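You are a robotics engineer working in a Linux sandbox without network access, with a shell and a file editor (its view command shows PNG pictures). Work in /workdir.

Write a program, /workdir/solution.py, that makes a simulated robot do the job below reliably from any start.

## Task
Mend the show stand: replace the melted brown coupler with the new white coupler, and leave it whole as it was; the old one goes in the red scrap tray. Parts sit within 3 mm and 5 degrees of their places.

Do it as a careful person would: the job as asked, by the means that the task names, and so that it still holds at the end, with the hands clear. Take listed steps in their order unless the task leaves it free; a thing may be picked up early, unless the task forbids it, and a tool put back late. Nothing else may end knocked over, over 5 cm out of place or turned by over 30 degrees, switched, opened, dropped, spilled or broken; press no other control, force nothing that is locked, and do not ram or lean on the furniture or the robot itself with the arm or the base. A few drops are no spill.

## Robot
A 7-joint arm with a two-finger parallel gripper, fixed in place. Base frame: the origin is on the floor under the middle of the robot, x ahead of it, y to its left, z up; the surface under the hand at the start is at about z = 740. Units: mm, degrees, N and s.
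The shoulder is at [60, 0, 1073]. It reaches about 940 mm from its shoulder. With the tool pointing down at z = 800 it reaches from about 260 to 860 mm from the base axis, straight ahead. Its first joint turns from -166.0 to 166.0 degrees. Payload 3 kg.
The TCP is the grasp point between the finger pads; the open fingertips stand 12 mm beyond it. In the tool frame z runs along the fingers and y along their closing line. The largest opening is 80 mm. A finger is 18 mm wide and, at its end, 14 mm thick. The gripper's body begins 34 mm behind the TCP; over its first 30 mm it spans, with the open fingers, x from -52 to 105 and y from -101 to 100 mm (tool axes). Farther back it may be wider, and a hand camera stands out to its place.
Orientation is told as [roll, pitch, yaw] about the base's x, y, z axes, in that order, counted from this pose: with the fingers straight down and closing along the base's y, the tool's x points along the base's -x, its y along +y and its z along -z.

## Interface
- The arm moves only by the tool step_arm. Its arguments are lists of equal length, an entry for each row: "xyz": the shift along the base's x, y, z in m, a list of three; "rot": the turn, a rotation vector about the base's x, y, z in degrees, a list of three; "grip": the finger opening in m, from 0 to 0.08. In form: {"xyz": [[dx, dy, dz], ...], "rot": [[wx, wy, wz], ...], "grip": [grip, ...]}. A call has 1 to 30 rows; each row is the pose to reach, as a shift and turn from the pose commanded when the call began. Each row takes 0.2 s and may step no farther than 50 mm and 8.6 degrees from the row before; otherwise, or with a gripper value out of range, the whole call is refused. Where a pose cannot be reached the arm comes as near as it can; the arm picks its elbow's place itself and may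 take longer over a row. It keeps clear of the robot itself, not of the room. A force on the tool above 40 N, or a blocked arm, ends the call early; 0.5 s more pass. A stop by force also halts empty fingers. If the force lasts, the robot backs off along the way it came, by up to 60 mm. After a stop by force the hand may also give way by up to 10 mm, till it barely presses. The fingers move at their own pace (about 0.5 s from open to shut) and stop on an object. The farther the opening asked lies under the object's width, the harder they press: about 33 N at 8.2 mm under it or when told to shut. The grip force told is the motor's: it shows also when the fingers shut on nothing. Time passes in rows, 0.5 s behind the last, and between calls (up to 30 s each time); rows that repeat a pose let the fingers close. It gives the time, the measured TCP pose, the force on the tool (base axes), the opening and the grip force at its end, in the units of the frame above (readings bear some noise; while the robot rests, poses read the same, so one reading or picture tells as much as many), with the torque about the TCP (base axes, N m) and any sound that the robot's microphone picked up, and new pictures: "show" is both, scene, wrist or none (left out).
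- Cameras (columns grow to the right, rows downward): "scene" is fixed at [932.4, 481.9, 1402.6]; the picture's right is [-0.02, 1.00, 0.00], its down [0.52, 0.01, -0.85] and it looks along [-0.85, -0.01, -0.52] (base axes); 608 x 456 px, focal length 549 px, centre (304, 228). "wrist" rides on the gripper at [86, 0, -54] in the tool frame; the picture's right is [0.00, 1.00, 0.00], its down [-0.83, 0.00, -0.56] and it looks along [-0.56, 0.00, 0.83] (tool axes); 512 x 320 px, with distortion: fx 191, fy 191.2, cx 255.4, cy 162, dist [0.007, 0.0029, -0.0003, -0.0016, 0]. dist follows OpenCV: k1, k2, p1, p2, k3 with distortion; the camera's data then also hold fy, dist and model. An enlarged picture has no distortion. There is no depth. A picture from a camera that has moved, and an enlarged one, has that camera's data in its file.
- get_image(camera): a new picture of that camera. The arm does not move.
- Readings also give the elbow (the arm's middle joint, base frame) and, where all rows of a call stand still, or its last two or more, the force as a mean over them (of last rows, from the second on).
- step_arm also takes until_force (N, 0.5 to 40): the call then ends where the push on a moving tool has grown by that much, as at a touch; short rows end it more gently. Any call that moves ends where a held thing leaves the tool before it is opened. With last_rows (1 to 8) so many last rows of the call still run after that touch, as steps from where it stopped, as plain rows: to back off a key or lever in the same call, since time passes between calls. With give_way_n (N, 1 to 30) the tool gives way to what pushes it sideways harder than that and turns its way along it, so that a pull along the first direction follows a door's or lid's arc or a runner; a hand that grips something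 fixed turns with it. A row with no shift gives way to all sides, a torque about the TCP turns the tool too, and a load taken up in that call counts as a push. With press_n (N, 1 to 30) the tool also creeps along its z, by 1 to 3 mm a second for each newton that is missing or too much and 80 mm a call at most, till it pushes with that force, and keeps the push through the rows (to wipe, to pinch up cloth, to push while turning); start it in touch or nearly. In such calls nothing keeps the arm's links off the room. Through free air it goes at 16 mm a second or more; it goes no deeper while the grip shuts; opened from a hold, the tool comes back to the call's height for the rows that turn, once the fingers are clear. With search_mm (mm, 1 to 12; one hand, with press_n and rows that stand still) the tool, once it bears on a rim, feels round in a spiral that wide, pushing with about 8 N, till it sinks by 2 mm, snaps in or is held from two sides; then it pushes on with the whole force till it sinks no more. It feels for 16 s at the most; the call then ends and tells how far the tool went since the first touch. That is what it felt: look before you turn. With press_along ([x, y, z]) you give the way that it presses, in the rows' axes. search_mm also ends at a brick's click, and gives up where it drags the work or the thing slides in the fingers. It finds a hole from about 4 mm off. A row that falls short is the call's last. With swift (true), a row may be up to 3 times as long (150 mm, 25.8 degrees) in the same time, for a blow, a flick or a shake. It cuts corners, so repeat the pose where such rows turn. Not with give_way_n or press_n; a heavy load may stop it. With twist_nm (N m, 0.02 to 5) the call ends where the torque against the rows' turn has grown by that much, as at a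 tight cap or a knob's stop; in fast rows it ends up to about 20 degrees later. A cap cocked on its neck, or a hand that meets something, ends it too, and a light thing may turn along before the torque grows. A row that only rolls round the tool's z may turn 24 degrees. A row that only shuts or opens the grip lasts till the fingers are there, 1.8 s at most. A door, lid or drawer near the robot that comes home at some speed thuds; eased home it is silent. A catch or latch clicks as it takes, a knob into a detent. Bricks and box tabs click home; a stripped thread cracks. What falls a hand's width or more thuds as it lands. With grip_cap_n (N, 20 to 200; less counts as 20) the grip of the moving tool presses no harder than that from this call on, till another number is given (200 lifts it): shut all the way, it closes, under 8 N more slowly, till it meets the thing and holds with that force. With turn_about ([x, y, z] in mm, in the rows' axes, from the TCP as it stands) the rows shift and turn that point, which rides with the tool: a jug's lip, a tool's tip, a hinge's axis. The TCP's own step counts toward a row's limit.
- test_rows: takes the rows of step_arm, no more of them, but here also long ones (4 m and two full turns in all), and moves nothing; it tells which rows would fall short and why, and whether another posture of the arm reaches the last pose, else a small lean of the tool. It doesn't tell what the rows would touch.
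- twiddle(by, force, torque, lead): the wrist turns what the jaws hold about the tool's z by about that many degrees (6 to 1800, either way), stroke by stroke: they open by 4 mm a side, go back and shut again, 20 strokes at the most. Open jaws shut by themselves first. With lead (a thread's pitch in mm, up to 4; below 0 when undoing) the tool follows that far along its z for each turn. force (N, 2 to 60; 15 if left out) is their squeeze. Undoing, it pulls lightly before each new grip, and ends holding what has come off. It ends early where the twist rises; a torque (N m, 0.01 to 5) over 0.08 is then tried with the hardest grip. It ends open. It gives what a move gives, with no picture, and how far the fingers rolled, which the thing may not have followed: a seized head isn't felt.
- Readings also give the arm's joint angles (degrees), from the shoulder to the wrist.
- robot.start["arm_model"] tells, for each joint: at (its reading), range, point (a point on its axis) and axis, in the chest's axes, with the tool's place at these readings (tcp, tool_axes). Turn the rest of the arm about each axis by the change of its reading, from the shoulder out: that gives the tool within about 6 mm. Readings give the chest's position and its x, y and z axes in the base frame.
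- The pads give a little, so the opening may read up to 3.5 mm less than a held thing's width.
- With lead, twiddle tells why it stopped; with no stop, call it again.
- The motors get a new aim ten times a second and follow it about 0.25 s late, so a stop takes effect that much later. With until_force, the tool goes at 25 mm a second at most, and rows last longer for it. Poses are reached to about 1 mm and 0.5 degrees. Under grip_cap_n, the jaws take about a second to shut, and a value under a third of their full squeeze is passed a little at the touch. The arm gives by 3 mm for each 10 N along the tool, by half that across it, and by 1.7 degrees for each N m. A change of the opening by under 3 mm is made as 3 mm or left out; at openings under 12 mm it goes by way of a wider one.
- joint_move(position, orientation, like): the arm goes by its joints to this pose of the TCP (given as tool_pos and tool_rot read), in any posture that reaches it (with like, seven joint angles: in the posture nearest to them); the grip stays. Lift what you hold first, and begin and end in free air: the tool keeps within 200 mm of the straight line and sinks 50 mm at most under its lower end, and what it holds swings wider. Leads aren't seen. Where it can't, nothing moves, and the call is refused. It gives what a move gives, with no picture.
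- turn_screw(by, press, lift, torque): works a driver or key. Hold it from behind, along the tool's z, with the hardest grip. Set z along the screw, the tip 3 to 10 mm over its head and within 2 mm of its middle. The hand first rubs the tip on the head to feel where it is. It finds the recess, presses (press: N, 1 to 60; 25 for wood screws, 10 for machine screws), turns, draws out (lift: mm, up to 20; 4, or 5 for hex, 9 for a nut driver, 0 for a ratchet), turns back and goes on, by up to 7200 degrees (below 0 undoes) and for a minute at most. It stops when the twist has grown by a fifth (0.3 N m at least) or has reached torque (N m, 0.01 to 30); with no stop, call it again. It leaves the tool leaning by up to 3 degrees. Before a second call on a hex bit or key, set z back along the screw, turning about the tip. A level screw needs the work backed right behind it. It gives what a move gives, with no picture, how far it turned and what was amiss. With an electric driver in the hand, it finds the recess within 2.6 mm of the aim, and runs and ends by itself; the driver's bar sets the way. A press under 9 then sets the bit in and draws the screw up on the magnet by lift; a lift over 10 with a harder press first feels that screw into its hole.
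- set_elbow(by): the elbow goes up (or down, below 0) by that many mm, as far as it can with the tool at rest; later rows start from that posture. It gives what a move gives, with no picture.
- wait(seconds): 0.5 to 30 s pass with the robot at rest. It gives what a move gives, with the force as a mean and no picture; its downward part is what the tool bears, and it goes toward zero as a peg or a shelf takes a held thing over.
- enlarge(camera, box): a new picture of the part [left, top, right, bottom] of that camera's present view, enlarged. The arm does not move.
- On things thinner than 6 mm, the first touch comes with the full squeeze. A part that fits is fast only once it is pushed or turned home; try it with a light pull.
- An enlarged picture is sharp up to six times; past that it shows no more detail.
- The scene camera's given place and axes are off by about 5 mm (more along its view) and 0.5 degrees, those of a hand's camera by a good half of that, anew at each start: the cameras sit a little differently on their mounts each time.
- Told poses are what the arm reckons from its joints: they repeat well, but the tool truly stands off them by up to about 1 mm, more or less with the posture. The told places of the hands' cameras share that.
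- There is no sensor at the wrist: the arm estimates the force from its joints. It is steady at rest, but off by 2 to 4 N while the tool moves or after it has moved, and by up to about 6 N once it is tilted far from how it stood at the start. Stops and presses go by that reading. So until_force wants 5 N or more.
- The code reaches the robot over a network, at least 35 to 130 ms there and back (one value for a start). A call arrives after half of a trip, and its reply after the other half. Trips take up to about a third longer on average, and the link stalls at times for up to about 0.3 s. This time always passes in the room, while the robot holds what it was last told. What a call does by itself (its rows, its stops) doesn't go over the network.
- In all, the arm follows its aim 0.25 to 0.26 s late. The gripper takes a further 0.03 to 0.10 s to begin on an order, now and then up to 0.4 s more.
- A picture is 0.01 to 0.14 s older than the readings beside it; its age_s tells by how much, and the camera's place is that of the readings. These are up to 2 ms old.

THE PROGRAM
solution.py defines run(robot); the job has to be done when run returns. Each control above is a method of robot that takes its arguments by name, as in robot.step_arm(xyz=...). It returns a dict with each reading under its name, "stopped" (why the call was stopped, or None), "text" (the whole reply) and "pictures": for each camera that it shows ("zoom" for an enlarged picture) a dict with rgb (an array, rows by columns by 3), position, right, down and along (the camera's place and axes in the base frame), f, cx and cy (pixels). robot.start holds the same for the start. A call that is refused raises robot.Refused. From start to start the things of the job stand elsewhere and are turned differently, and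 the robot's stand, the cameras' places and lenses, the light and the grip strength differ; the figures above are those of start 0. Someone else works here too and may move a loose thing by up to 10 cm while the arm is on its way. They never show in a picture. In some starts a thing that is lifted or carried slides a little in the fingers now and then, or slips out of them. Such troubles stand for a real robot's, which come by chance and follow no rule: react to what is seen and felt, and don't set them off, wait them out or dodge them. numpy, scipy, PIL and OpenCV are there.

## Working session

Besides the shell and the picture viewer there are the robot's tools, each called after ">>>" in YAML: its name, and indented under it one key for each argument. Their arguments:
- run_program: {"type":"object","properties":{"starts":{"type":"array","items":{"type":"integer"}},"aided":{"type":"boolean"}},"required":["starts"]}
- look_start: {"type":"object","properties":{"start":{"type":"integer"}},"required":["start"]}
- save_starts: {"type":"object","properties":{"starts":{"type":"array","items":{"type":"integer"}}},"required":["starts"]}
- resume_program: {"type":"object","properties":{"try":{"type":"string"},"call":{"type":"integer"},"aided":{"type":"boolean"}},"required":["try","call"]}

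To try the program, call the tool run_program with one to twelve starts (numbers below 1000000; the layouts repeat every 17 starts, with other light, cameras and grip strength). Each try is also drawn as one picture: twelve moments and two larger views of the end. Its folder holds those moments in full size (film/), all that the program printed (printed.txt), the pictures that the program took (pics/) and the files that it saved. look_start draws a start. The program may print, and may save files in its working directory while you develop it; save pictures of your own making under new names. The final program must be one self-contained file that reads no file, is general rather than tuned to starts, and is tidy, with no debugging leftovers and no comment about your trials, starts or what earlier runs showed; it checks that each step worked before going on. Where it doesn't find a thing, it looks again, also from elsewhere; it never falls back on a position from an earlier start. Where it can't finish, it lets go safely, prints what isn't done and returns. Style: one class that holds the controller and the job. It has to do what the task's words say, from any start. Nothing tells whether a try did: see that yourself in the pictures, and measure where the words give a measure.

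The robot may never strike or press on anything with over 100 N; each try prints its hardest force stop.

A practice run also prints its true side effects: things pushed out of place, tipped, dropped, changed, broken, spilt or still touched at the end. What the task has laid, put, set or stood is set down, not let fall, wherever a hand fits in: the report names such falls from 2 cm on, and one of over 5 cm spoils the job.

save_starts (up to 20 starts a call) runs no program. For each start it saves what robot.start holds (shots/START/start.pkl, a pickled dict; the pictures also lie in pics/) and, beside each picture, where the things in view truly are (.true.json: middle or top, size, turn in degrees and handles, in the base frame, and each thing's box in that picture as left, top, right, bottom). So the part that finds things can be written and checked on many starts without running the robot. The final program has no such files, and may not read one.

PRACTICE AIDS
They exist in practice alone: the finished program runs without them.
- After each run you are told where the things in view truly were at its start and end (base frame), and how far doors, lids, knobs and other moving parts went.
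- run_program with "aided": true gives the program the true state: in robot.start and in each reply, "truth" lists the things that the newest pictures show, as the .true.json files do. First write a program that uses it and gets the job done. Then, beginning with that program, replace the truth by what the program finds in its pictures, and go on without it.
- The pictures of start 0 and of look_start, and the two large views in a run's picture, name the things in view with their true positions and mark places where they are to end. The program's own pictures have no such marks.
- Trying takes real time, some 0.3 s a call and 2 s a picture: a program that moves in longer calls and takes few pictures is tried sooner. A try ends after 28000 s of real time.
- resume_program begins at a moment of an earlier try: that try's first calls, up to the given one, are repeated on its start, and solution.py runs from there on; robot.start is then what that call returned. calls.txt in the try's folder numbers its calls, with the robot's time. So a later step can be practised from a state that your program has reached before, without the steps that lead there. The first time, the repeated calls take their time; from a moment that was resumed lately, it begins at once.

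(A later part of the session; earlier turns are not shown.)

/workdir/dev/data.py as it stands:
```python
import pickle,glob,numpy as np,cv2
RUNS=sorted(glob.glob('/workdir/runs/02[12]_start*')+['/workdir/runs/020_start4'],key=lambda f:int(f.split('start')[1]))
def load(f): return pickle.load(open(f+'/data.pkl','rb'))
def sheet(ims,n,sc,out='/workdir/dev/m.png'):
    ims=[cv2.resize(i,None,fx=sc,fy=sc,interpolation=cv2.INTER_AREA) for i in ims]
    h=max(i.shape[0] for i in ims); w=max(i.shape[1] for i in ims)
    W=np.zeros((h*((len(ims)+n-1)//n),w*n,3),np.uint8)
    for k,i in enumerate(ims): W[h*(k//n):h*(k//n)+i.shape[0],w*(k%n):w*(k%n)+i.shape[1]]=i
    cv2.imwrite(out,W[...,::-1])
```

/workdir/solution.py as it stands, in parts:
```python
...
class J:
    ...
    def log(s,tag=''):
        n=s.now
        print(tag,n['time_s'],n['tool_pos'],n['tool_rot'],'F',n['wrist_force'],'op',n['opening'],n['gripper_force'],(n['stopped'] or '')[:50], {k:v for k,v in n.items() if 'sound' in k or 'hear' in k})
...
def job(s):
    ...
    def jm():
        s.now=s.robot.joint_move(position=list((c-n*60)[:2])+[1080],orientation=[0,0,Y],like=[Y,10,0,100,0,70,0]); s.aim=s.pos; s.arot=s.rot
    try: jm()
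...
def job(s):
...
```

View /workdir/dev/m.png

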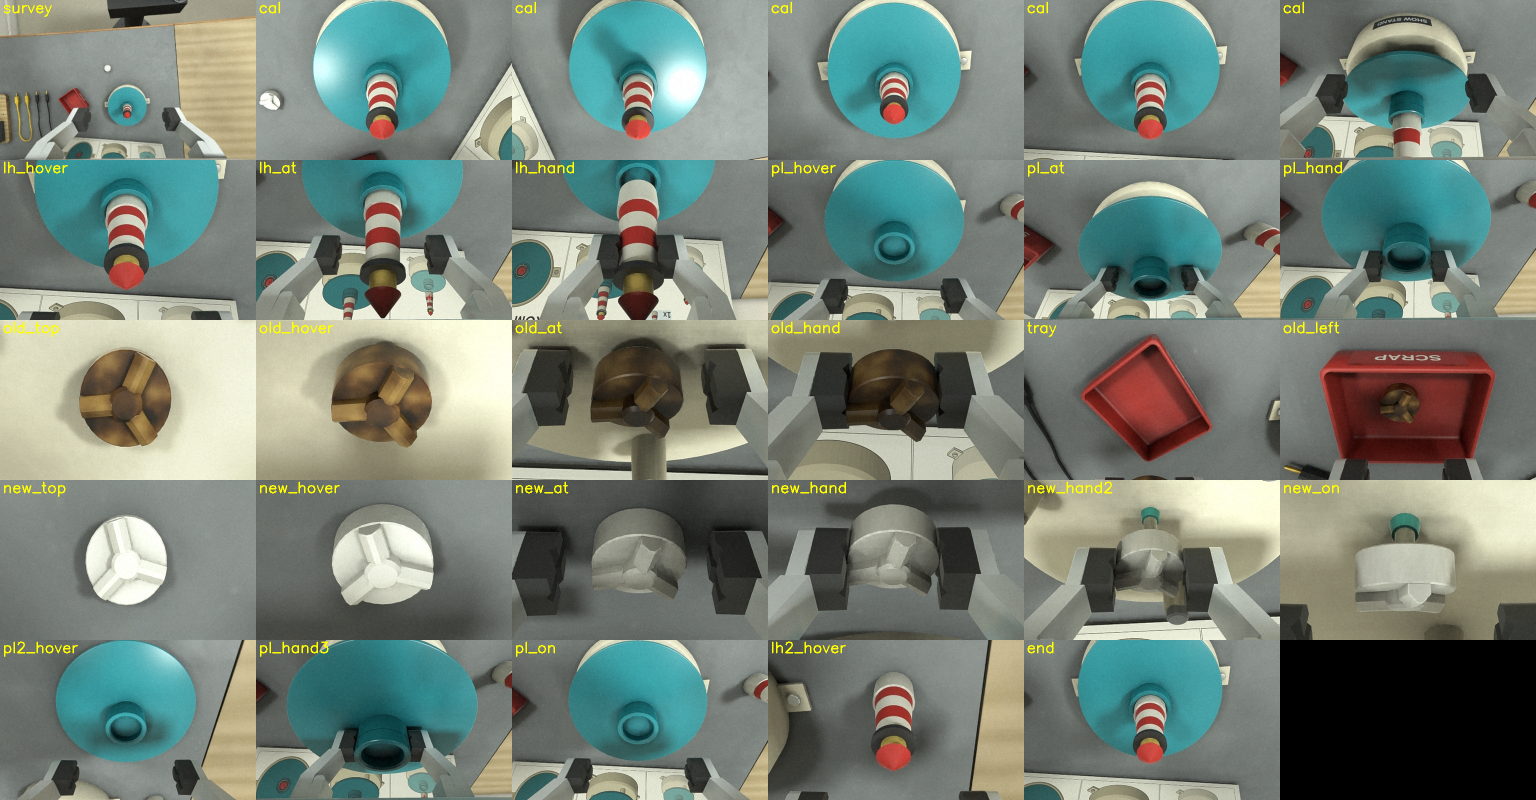

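```bash
cd /workdir
cat > dev/vis.py <<'E'
"""Mends the show stand: swaps its melted coupler for the new one and builds it up again.

Lengths are in mm and angles in degrees. A pose is a 4 x 4 matrix in the base frame; a part's
own frame lies in the middle of its underside, with z up its axis.
"""
from types import SimpleNamespace

import cv2
import numpy as np
from scipy import ndimage
from scipy.optimize import least_squares
from scipy.spatial.transform import Rotation


# ---------------------------------------------------------------- poses

def pose(position=(0, 0, 0), yaw=0.0, pitch=0.0):
    matrix = np.eye(4)
    matrix[:3, :3] = Rotation.from_euler("ZY", [yaw, pitch], degrees=True).as_matrix()
    matrix[:3, 3] = position
    return matrix


def nudge(six):
    """The pose given by a shift and a rotation vector."""
    matrix = pose(six[:3])
    matrix[:3, :3] = Rotation.from_rotvec(six[3:], degrees=True).as_matrix()
    return matrix


def carry_points(matrix, points):
    return np.asarray(points) @ matrix[:3, :3].T + matrix[:3, 3]


def yaw_of(matrix):
    return np.degrees(np.arctan2(-matrix[0, 1], matrix[1, 1]))


def tilt_of(matrix):
    return np.degrees(np.arccos(np.clip(matrix[2, 2], -1, 1)))


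def wrap(angle, period=360.0):
    return (angle + period / 2) % period - period / 2


# ---------------------------------------------------------------- shapes
# A shape is a list of convex pieces: corners, tint (brightness, teal, red), and the level
# along the axis, which says what hides what.

PLAIN, DARK, TEAL, RED = (0, 0, 0), (-1, 0, 0), (0, 1, 0), (0, 0, 1)


def circle(radius, z, count=48):
    angles = np.linspace(0, 2 * np.pi, count, endpoint=False)
    return np.c_[radius * np.cos(angles), radius * np.sin(angles), np.full(count, z)]


def drum(r0, z0, r1, z1, tint=PLAIN):
    return np.vstack([circle(r0, z0), circle(r1, z1)]), tint, (z0 + z1) / 2


def box(xs, ys, zs):
    return np.array([(x, y, z) for x in xs for y in ys for z in zs], float)


def rib(yaw):
    corners = np.vstack([box((4, 13.6), (-3, 3), (10, 12.5)), box((4, 13.6), (-1, 1), (14.5,))])
    return carry_points(pose(yaw=yaw), corners), PLAIN, 12.5


PLATTER = [drum(74.8, 7, 74.8, 12, TEAL)]
LIGHTHOUSE = [drum(15, 0, 15, 20), drum(13.6, 20, 12.8, 31, RED), drum(12.8, 31, 12, 42),
              drum(12, 42, 11.2, 53, RED), drum(11.2, 53, 10.4, 64), drum(12.6, 64, 12.6, 67.5, DARK),
              drum(7, 67.5, 7, 76), drum(9, 76, 0.3, 87, RED)]
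COUPLER_BODY = [drum(14, 0, 14, 10), drum(14, 10, 14, 10)]
COUPLER = COUPLER_BODY + [rib(0), rib(120), rib(240), drum(4.2, 10, 4.2, 15)]


def finger_pieces(opening):
    """The fingers and the palm in the hand's frame: z up, the camera on the side of -x."""
    pieces = [box((-32, 32), (-101, 101), (34, 60))]
    for side in (-1, 1):
        near = opening / 2
        pad = box((-9.5, 9.5), (side * near, side * (near + 14.5)), (-12.5, 9))
        shank = np.vstack([box((-9.5, 9.5), (side * (near + 6), side * (near + 16)), (4,)),
                           box((-11, 11), (side * (near + 8), side * (near + 32)), (34,))])
        pieces += [pad, shank]
    return pieces


# ---------------------------------------------------------------- pictures

def make_view(picture, hand=None, opening=0.0):
    """A picture with its camera's pose, its tints, and what the hand hides in it."""
    camera = pose(picture["position"])
    camera[:3, :3] = Rotation.from_matrix(np.array([picture[k] for k in ("right", "down", "along")]).T).as_matrix()
    rgb = cv2.GaussianBlur(np.asarray(picture["rgb"], np.float32), (0, 0), 0.8)
    r, g, b = cv2.split(rgb)
    total = r + g + b + 30
    tints = cv2.merge([np.log(total), 4 * (np.minimum(g, b) - r) / total, 4 * (r - np.maximum(g, b)) / total])
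    view = SimpleNamespace(camera=camera, f=picture["f"], centre=np.array([picture["cx"], picture["cy"]]) - 0.5,
                           rgb=rgb, tints=tints, hidden=np.zeros(r.shape, np.uint8))
    if hand is not None:
        for corners in finger_pieces(opening):
            points = carry_points(np.linalg.inv(camera) @ hand, corners)
            if points[:, 2].min() > 5:
                paint(view.hidden, to_pixels(view, points), 1)
    return view


def to_pixels(view, points):
    return view.f * points[..., :2] / np.maximum(points[..., 2:], 1) + view.centre


def project(view, points):
    return to_pixels(view, carry_points(np.linalg.inv(view.camera), points))


def paint(image, pixels, value):
    hull = cv2.convexHull(np.clip(pixels, -8000, 8000).astype(np.float32), returnPoints=False).ravel()
    cv2.fillConvexPoly(image, np.round(np.clip(pixels[hull], -8000, 8000) * 16).astype(np.int32), value, shift=4)
    return hull


def sample(image, pixels, outside=0.0, mode=cv2.INTER_LINEAR):
    """The image's values at a table of pixels."""
    return cv2.remap(image, pixels.astype(np.float32), None, mode,
                     borderMode=cv2.BORDER_CONSTANT, borderValue=(outside,) * 4)


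def visible_edges(view, shape, place):
    """Points on the shape's edges that the view shows: where on the shape, their pixels, the
    outward normals in the picture, and the step in tint to be expected from outside to inside."""
    to_camera = np.linalg.inv(view.camera) @ place
    eye = np.linalg.inv(to_camera)[:3, 3]
    order = sorted(range(len(shape)), key=lambda k: (-round(abs(shape[k][2] - eye[2]), 3),
                                                     -np.linalg.norm(shape[k][0].mean(0) - eye)))
    labels = np.zeros(view.hidden.shape, np.uint8)
    points, normals, owners = [], [], []
    for k in order:
        corners = shape[k][0]
        pixels = to_pixels(view, carry_points(to_camera, corners))
        ring = paint(labels, pixels, k + 1)
        after = np.roll(ring, -1)
        run = pixels[after] - pixels[ring]
        length = np.linalg.norm(run, axis=1) + 1e-9
        reach = np.r_[0, np.cumsum(length)]
        steps = np.arange(1, reach[-1], max(5, reach[-1] / 400))
        side = np.searchsorted(reach, steps, "right") - 1
        share = ((steps - reach[side]) / length[side])[:, None]
        points.append(corners[ring[side]] * (1 - share) + corners[after[side]] * share)
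        normals.append(run[side][:, ::-1] * (1, -1) / length[side, None])
        owners.append(np.full(len(side), k + 1))
    points, normals, owners = np.vstack(points), np.vstack(normals), np.concatenate(owners)
    if not len(points):
        return points, normals, normals, points
    labels[cv2.dilate(view.hidden, np.ones((5, 5), np.uint8)) > 0] = 255
    pixels = to_pixels(view, carry_points(to_camera, points))
    inner, outer = sample(labels, np.stack([pixels - 2 * normals, pixels + 2 * normals]), 255, cv2.INTER_NEAREST)
    keep = (inner == owners) & (outer != owners) & (outer != 255)
    tints = np.array([PLAIN] + [piece[1] for piece in shape], float)
    step = tints[inner[keep]] - tints[outer[keep]]
    step[step[:, 1:].any(axis=1), 0] = 0
    return points[keep], pixels[keep], normals[keep], step


def edge_strength(view, pixels, normals, step, reach):
    """For each edge point, how well the picture shows that edge at -reach .. reach pixels along its normal."""
    offsets = np.arange(-reach - 1, reach + 2)
    lines = pixels[:, None] + offsets[None, :, None] * normals[:, None]
    along = 1.5 * normals[:, None, ::-1] * (1, -1)
    values = sum(sample(view.tints, lines + k * along, np.nan) for k in (-1, 0, 1)) / 3
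    slope = np.nan_to_num(values[:, :-2] - values[:, 2:])
    tinted = np.einsum("nkc,nc->nk", slope, step)
    return np.where(step.any(axis=1)[:, None], tinted, 2 * np.abs(slope[..., 0]))


def match_edges(view, shape, place, window):
    """Pairs edge points of the shape with the picture's edges, looking window mm to either side."""
    points, pixels, normals, step = visible_edges(view, shape, place)
    scale = view.f / max(carry_points(np.linalg.inv(view.camera), place[:3, 3])[2], 30)
    if len(points) < 8:
        return SimpleNamespace(count=0, offsets=np.zeros(0), scale=scale)
    reach = int(np.clip(window * scale, 3, 90))
    strength = edge_strength(view, pixels, normals, step, reach)
    nearness = np.exp(-0.6 * np.linspace(-1, 1, 2 * reach + 1) ** 2)
    best = np.argmax((strength * nearness)[:, 1:-1], axis=1) + 1
    before, peak, after = (strength[np.arange(len(best)), best + k] for k in (-1, 0, 1))
    good = (peak > 0.07) & (peak >= before) & (peak >= after)
    offsets = best - reach + 0.5 * (after - before) / np.maximum(2 * peak - before - after, 1e-6)
    targets = pixels + offsets[:, None] * normals
    return SimpleNamespace(count=len(points), points=points[good], normals=normals[good], targets=targets[good],
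                           offsets=offsets[good], scale=scale)


def fit(views, shape, place, spread, windows=(6, 3, 1.5, 1), camera_spread=(0,) * 6):
    """Fits the shape to the views, starting from place. spread says how far the place may be off
    (a shift and a turn in its own axes, 0 for what is known), camera_spread the same of the camera.
    Gives the place, the camera's correction, and the share of the edges that the pictures bear out."""
    spread = np.array([*spread, *camera_spread], float)
    free = spread > 0
    values = np.zeros(12)

    def corrected():
        return [SimpleNamespace(**{**vars(view), "camera": view.camera @ nudge(values[6:])}) for view in views]

    def misfit(trial, matches, tolerance):
        values[free] = trial
        moved = place @ nudge(values[:6])
        errors = [((project(view, carry_points(moved, m.points)) - m.targets) * m.normals).sum(1)
                  / max(tolerance * m.scale, 0.5) for view, m in zip(corrected(), matches) if m.count]
        errors = np.concatenate(errors + [[]])
        return np.r_[0.5 * np.sign(errors) * np.sqrt(np.log1p(errors ** 2)), trial / spread[free]]

    for window in windows:
        matches = [match_edges(view, shape, place @ nudge(values[:6]), window) for view in corrected()]
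        values[free] = least_squares(misfit, values[free], args=(matches, window / 5), x_scale=spread[free],
                                     max_nfev=20).x
    place = place @ nudge(values[:6])
    matches = [match_edges(view, shape, place, 0) for view in corrected()]
    close = sum(np.sum(np.abs(m.offsets) < 1.6) for m in matches)
    return place, nudge(values[6:]), close / max(sum(m.count for m in matches), 40)
E
cat > dev/tv.py <<'E'
from data import *
from vis import *
def hand(e):
    h=pose(e['pos']); h[:3,:3]=Rotation.from_euler('xyz',e['rot'],degrees=True).as_matrix(); return h
def V(e,corr=np.eye(4)):
    v=make_view(e['pic']); cam=v.camera@corr
    p=dict(e['pic'],position=cam[:3,3],right=cam[:3,0],down=cam[:3,1],along=cam[:3,2])
    return make_view(p,hand(e),e['op'])
def tp(e,name):
    t=e['truth'][name]; h={'model lighthouse':44,'teal platter':18}.get(name,7.6)
    return pose(np.array(t['centre'])-[0,0,h],t['yaw'])
def draw(v,shape,P):
    im=v.rgb.astype(np.uint8).copy(); _,px,_,_=visible_edges(v,shape,P)
    for c in cv2.findContours(v.hidden,0,2)[0]: cv2.polylines(im,[c],True,(255,255,0))
    for p in np.round(px).astype(int): im[max(p[1],0),max(p[0],0)]=(255,0,255)
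    return im
def calib(D,idx=None):
    E=[e for e in D if e['tag']=='cal']; P=tp(E[0],'teal platter'); P[2,3]=796
    if idx: E=[E[i] for i in idx]
    Q,corr,q=fit([V(e) for e in E],PLATTER,P,(10,10,0,0,0,0),(8,4,2,1,1),(3,3,4,.4,.4,.4))
    return Q,corr,q,P
if __name__=='__main__':
  import time
  for f in RUNS:
    D=load(f)['data']; t=time.time(); Q,corr,q,P=calib(D)
    print(f[-8:],np.round(Q[:2,3]-P[:2,3],2),np.round(corr[:3,3],1),np.round(Rotation.from_matrix(corr[:3,:3]).as_rotvec(degrees=True),2),round(q,2),round(time.time()-t,1))
E
cd dev; python3 tv.py
```

```text
1_start0 [ 0.16 -0.3 ] [-0.3 -0.5 -5.6] [-0.    0.44  0.28] 0.85 0.2
1_start1 [-0.74 -0.79] [ 3.3  0.9 -2.2] [ 0.12 -0.14 -0.4 ] 0.82 0.2
1_start2 [-0.29 -0.17] [ 0.8 -0.9  0. ] [ 0.04 -0.1  -0.16] 0.87 0.2
1_start3 [0.44 0.48] [ 0.9 -1.   7.5] [ 0.28  0.28 -0.07] 0.83 0.2
0_start4 [ 0.72 -0.58] [ 1.9 -0.6 -6.7] [-0.33 -0.17 -0.03] 0.89 0.2
1_start5 [-0.15 -0.48] [2.7 0.3 1.7] [ 0.2   0.18 -0.27] 0.87 0.2
1_start6 [-0.48  0.94] [ 0.1 -1.4  4.4] [-0.14 -0.06 -0.03] 0.86 0.2
2_start7 [-0.64 -0.18] [ 4.  -0.2 -1.6] [-0.27 -0.13  0.13] 0.87 0.2
2_start8 [ 0.43 -0.01] [-0.8  0.2 -0.5] [ 0.05  0.02 -0.13] 0.88 0.2
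2_start9 [-0.12 -0.01] [ 0.4 -1.8  6.1] [0.19 0.06 0.17] 0.83 0.2
_start10 [-0.32 -0.32] [ 4.4 -1.4  3.5] [-0.36 -0.11 -0.24] 0.82 0.2
_start11 [-0.04 -0.05] [ 2.8  2.4 -4.6] [-0.12  0.32 -0.07] 0.84 0.2
_start12 [0.16 0.18] [ 1.2  0.6 -1.8] [0.13 0.52 0.  ] 0.89 0.2
_start13 [ 0.57 -0.37] [ 2.3 -0.8  4.4] [-0.21  0.16 -0.63] 0.86 0.2
_start14 [ 0.84 -0.31] [1.  1.6 1.4] [ 0.11  0.24 -0.18] 0.85 0.2
_start15 [-0.23  0.42] [ 2.3 -1.   0.1] [-0.04  0.13 -0.4 ] 0.77 0.2
_start16 [ 0.2  -0.65] [1.1 0.3 4.7] [0.32 0.08 0.02] 0.85 0.2
_start23 [0.75 0.13] [0.2 2.2 2.2] [ 0.03 -0.05  0.21] 0.85 0.2
start100 [-0.04  0.26] [-3.2 -2.4  1.5] [-0.04  0.28 -0.19] 0.78 0.2
```

```bash
cd /workdir; ls; ls dev; cat dev/vis.py
```

```text
dev
pics
runs
shots
solution.py
start0
a.png
aided.py
base.py
data.py
geo.py
m.png
maps.py
mont.py
scenes0.png
scenes1.png
sum.sh
tv.py
vis.py
wrists.png
"""Mends the show stand: swaps its melted coupler for the new one and builds it up again.

Lengths are in mm and angles in degrees. A pose is a 4 x 4 matrix in the base frame; a part's
own frame lies in the middle of its underside, with z up its axis.
"""
from types import SimpleNamespace

import cv2
import numpy as np
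from scipy import ndimage
from scipy.optimize import least_squares
from scipy.spatial.transform import Rotation


# ---------------------------------------------------------------- poses

def pose(position=(0, 0, 0), yaw=0.0, pitch=0.0):
    matrix = np.eye(4)
    matrix[:3, :3] = Rotation.from_euler("ZY", [yaw, pitch], degrees=True).as_matrix()
    matrix[:3, 3] = position
    return matrix


def nudge(six):
    """The pose given by a shift and a rotation vector."""
    matrix = pose(six[:3])
    matrix[:3, :3] = Rotation.from_rotvec(six[3:], degrees=True).as_matrix()
    return matrix


def carry_points(matrix, points):
    return np.asarray(points) @ matrix[:3, :3].T + matrix[:3, 3]


def yaw_of(matrix):
    return np.degrees(np.arctan2(-matrix[0, 1], matrix[1, 1]))


def tilt_of(matrix):
    return np.degrees(np.arccos(np.clip(matrix[2, 2], -1, 1)))


def wrap(angle, period=360.0):
    return (angle + period / 2) % period - period / 2


# ---------------------------------------------------------------- shapes
# A shape is a list of convex pieces: corners, tint (brightness, teal, red), and the level
# along the axis, which says what hides what.

PLAIN, DARK, TEAL, RED = (0, 0, 0), (-1, 0, 0), (0, 1, 0), (0, 0, 1)


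def circle(radius, z, count=48):
    angles = np.linspace(0, 2 * np.pi, count, endpoint=False)
    return np.c_[radius * np.cos(angles), radius * np.sin(angles), np.full(count, z)]


def drum(r0, z0, r1, z1, tint=PLAIN):
    return np.vstack([circle(r0, z0), circle(r1, z1)]), tint, (z0 + z1) / 2


def box(xs, ys, zs):
    return np.array([(x, y, z) for x in xs for y in ys for z in zs], float)


def rib(yaw):
    corners = np.vstack([box((4, 13.6), (-3, 3), (10, 12.5)), box((4, 13.6), (-1, 1), (14.5,))])
    return carry_points(pose(yaw=yaw), corners), PLAIN, 12.5


PLATTER = [drum(74.8, 7, 74.8, 12, TEAL)]
LIGHTHOUSE = [drum(15, 0, 15, 20), drum(13.6, 20, 12.8, 31, RED), drum(12.8, 31, 12, 42),
              drum(12, 42, 11.2, 53, RED), drum(11.2, 53, 10.4, 64), drum(12.6, 64, 12.6, 67.5, DARK),
              drum(7, 67.5, 7, 76), drum(9, 76, 0.3, 87, RED)]
COUPLER_BODY = [drum(14, 0, 14, 10), drum(14, 10, 14, 10)]
COUPLER = COUPLER_BODY + [rib(0), rib(120), rib(240), drum(4.2, 10, 4.2, 15)]


def finger_pieces(opening):
    """The fingers and the palm in the hand's frame: z up, the camera on the side of -x."""
    pieces = [box((-32, 32), (-101, 101), (34, 60))]
    for side in (-1, 1):
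        near = opening / 2
        pad = box((-9.5, 9.5), (side * near, side * (near + 14.5)), (-12.5, 9))
        shank = np.vstack([box((-9.5, 9.5), (side * (near + 6), side * (near + 16)), (4,)),
                           box((-11, 11), (side * (near + 8), side * (near + 32)), (34,))])
        pieces += [pad, shank]
    return pieces


# ---------------------------------------------------------------- pictures

def make_view(picture, hand=None, opening=0.0):
    """A picture with its camera's pose, its tints, and what the hand hides in it."""
    camera = pose(picture["position"])
    camera[:3, :3] = Rotation.from_matrix(np.array([picture[k] for k in ("right", "down", "along")]).T).as_matrix()
    rgb = cv2.GaussianBlur(np.asarray(picture["rgb"], np.float32), (0, 0), 0.8)
    r, g, b = cv2.split(rgb)
    total = r + g + b + 30
    tints = cv2.merge([np.log(total), 4 * (np.minimum(g, b) - r) / total, 4 * (r - np.maximum(g, b)) / total])
    view = SimpleNamespace(camera=camera, f=picture["f"], centre=np.array([picture["cx"], picture["cy"]]) - 0.5,
                           rgb=rgb, tints=tints, hidden=np.zeros(r.shape, np.uint8))
    if hand is not None:
        for corners in finger_pieces(opening):
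            points = carry_points(np.linalg.inv(camera) @ hand, corners)
            if points[:, 2].min() > 5:
                paint(view.hidden, to_pixels(view, points), 1)
    return view


def to_pixels(view, points):
    return view.f * points[..., :2] / np.maximum(points[..., 2:], 1) + view.centre


def project(view, points):
    return to_pixels(view, carry_points(np.linalg.inv(view.camera), points))


def paint(image, pixels, value):
    hull = cv2.convexHull(np.clip(pixels, -8000, 8000).astype(np.float32), returnPoints=False).ravel()
    cv2.fillConvexPoly(image, np.round(np.clip(pixels[hull], -8000, 8000) * 16).astype(np.int32), value, shift=4)
    return hull


def sample(image, pixels, outside=0.0, mode=cv2.INTER_LINEAR):
    """The image's values at a table of pixels."""
    return cv2.remap(image, pixels.astype(np.float32), None, mode,
                     borderMode=cv2.BORDER_CONSTANT, borderValue=(outside,) * 4)


def visible_edges(view, shape, place):
    """Points on the shape's edges that the view shows: where on the shape, their pixels, the
    outward normals in the picture, and the step in tint to be expected from outside to inside."""
    to_camera = np.linalg.inv(view.camera) @ place
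    eye = np.linalg.inv(to_camera)[:3, 3]
    order = sorted(range(len(shape)), key=lambda k: (-round(abs(shape[k][2] - eye[2]), 3),
                                                     -np.linalg.norm(shape[k][0].mean(0) - eye)))
    labels = np.zeros(view.hidden.shape, np.uint8)
    points, normals, owners = [], [], []
    for k in order:
        corners = shape[k][0]
        pixels = to_pixels(view, carry_points(to_camera, corners))
        ring = paint(labels, pixels, k + 1)
        after = np.roll(ring, -1)
        run = pixels[after] - pixels[ring]
        length = np.linalg.norm(run, axis=1) + 1e-9
        reach = np.r_[0, np.cumsum(length)]
        steps = np.arange(1, reach[-1], max(5, reach[-1] / 400))
        side = np.searchsorted(reach, steps, "right") - 1
        share = ((steps - reach[side]) / length[side])[:, None]
        points.append(corners[ring[side]] * (1 - share) + corners[after[side]] * share)
        normals.append(run[side][:, ::-1] * (1, -1) / length[side, None])
        owners.append(np.full(len(side), k + 1))
    points, normals, owners = np.vstack(points), np.vstack(normals), np.concatenate(owners)
    if not len(points):
        return points, normals, normals, points
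    labels[cv2.dilate(view.hidden, np.ones((5, 5), np.uint8)) > 0] = 255
    pixels = to_pixels(view, carry_points(to_camera, points))
    inner, outer = sample(labels, np.stack([pixels - 2 * normals, pixels + 2 * normals]), 255, cv2.INTER_NEAREST)
    keep = (inner == owners) & (outer != owners) & (outer != 255)
    tints = np.array([PLAIN] + [piece[1] for piece in shape], float)
    step = tints[inner[keep]] - tints[outer[keep]]
    step[step[:, 1:].any(axis=1), 0] = 0
    return points[keep], pixels[keep], normals[keep], step


def edge_strength(view, pixels, normals, step, reach):
    """For each edge point, how well the picture shows that edge at -reach .. reach pixels along its normal."""
    offsets = np.arange(-reach - 1, reach + 2)
    lines = pixels[:, None] + offsets[None, :, None] * normals[:, None]
    along = 1.5 * normals[:, None, ::-1] * (1, -1)
    values = sum(sample(view.tints, lines + k * along, np.nan) for k in (-1, 0, 1)) / 3
    slope = np.nan_to_num(values[:, :-2] - values[:, 2:])
    tinted = np.einsum("nkc,nc->nk", slope, step)
    return np.where(step.any(axis=1)[:, None], tinted, 2 * np.abs(slope[..., 0]))


def match_edges(view, shape, place, window):
    """Pairs edge points of the shape with the picture's edges, looking window mm to either side."""
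    points, pixels, normals, step = visible_edges(view, shape, place)
    scale = view.f / max(carry_points(np.linalg.inv(view.camera), place[:3, 3])[2], 30)
    if len(points) < 8:
        return SimpleNamespace(count=0, offsets=np.zeros(0), scale=scale)
    reach = int(np.clip(window * scale, 3, 90))
    strength = edge_strength(view, pixels, normals, step, reach)
    nearness = np.exp(-0.6 * np.linspace(-1, 1, 2 * reach + 1) ** 2)
    best = np.argmax((strength * nearness)[:, 1:-1], axis=1) + 1
    before, peak, after = (strength[np.arange(len(best)), best + k] for k in (-1, 0, 1))
    good = (peak > 0.07) & (peak >= before) & (peak >= after)
    offsets = best - reach + 0.5 * (after - before) / np.maximum(2 * peak - before - after, 1e-6)
    targets = pixels + offsets[:, None] * normals
    return SimpleNamespace(count=len(points), points=points[good], normals=normals[good], targets=targets[good],
                           offsets=offsets[good], scale=scale)


def fit(views, shape, place, spread, windows=(6, 3, 1.5, 1), camera_spread=(0,) * 6):
    """Fits the shape to the views, starting from place. spread says how far the place may be off
    (a shift and a turn in its own axes, 0 for what is known), camera_spread the same of the camera.
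    Gives the place, the camera's correction, and the share of the edges that the pictures bear out."""
    spread = np.array([*spread, *camera_spread], float)
    free = spread > 0
    values = np.zeros(12)

    def corrected():
        return [SimpleNamespace(**{**vars(view), "camera": view.camera @ nudge(values[6:])}) for view in views]

    def misfit(trial, matches, tolerance):
        values[free] = trial
        moved = place @ nudge(values[:6])
        errors = [((project(view, carry_points(moved, m.points)) - m.targets) * m.normals).sum(1)
                  / max(tolerance * m.scale, 0.5) for view, m in zip(corrected(), matches) if m.count]
        errors = np.concatenate(errors + [[]])
        return np.r_[0.5 * np.sign(errors) * np.sqrt(np.log1p(errors ** 2)), trial / spread[free]]

    for window in windows:
        matches = [match_edges(view, shape, place @ nudge(values[:6]), window) for view in corrected()]
        values[free] = least_squares(misfit, values[free], args=(matches, window / 5), x_scale=spread[free],
                                     max_nfev=20).x
    place = place @ nudge(values[:6])
    matches = [match_edges(view, shape, place, 0) for view in corrected()]
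    close = sum(np.sum(np.abs(m.offsets) < 1.6) for m in matches)
    return place, nudge(values[6:]), close / max(sum(m.count for m in matches), 40)
```

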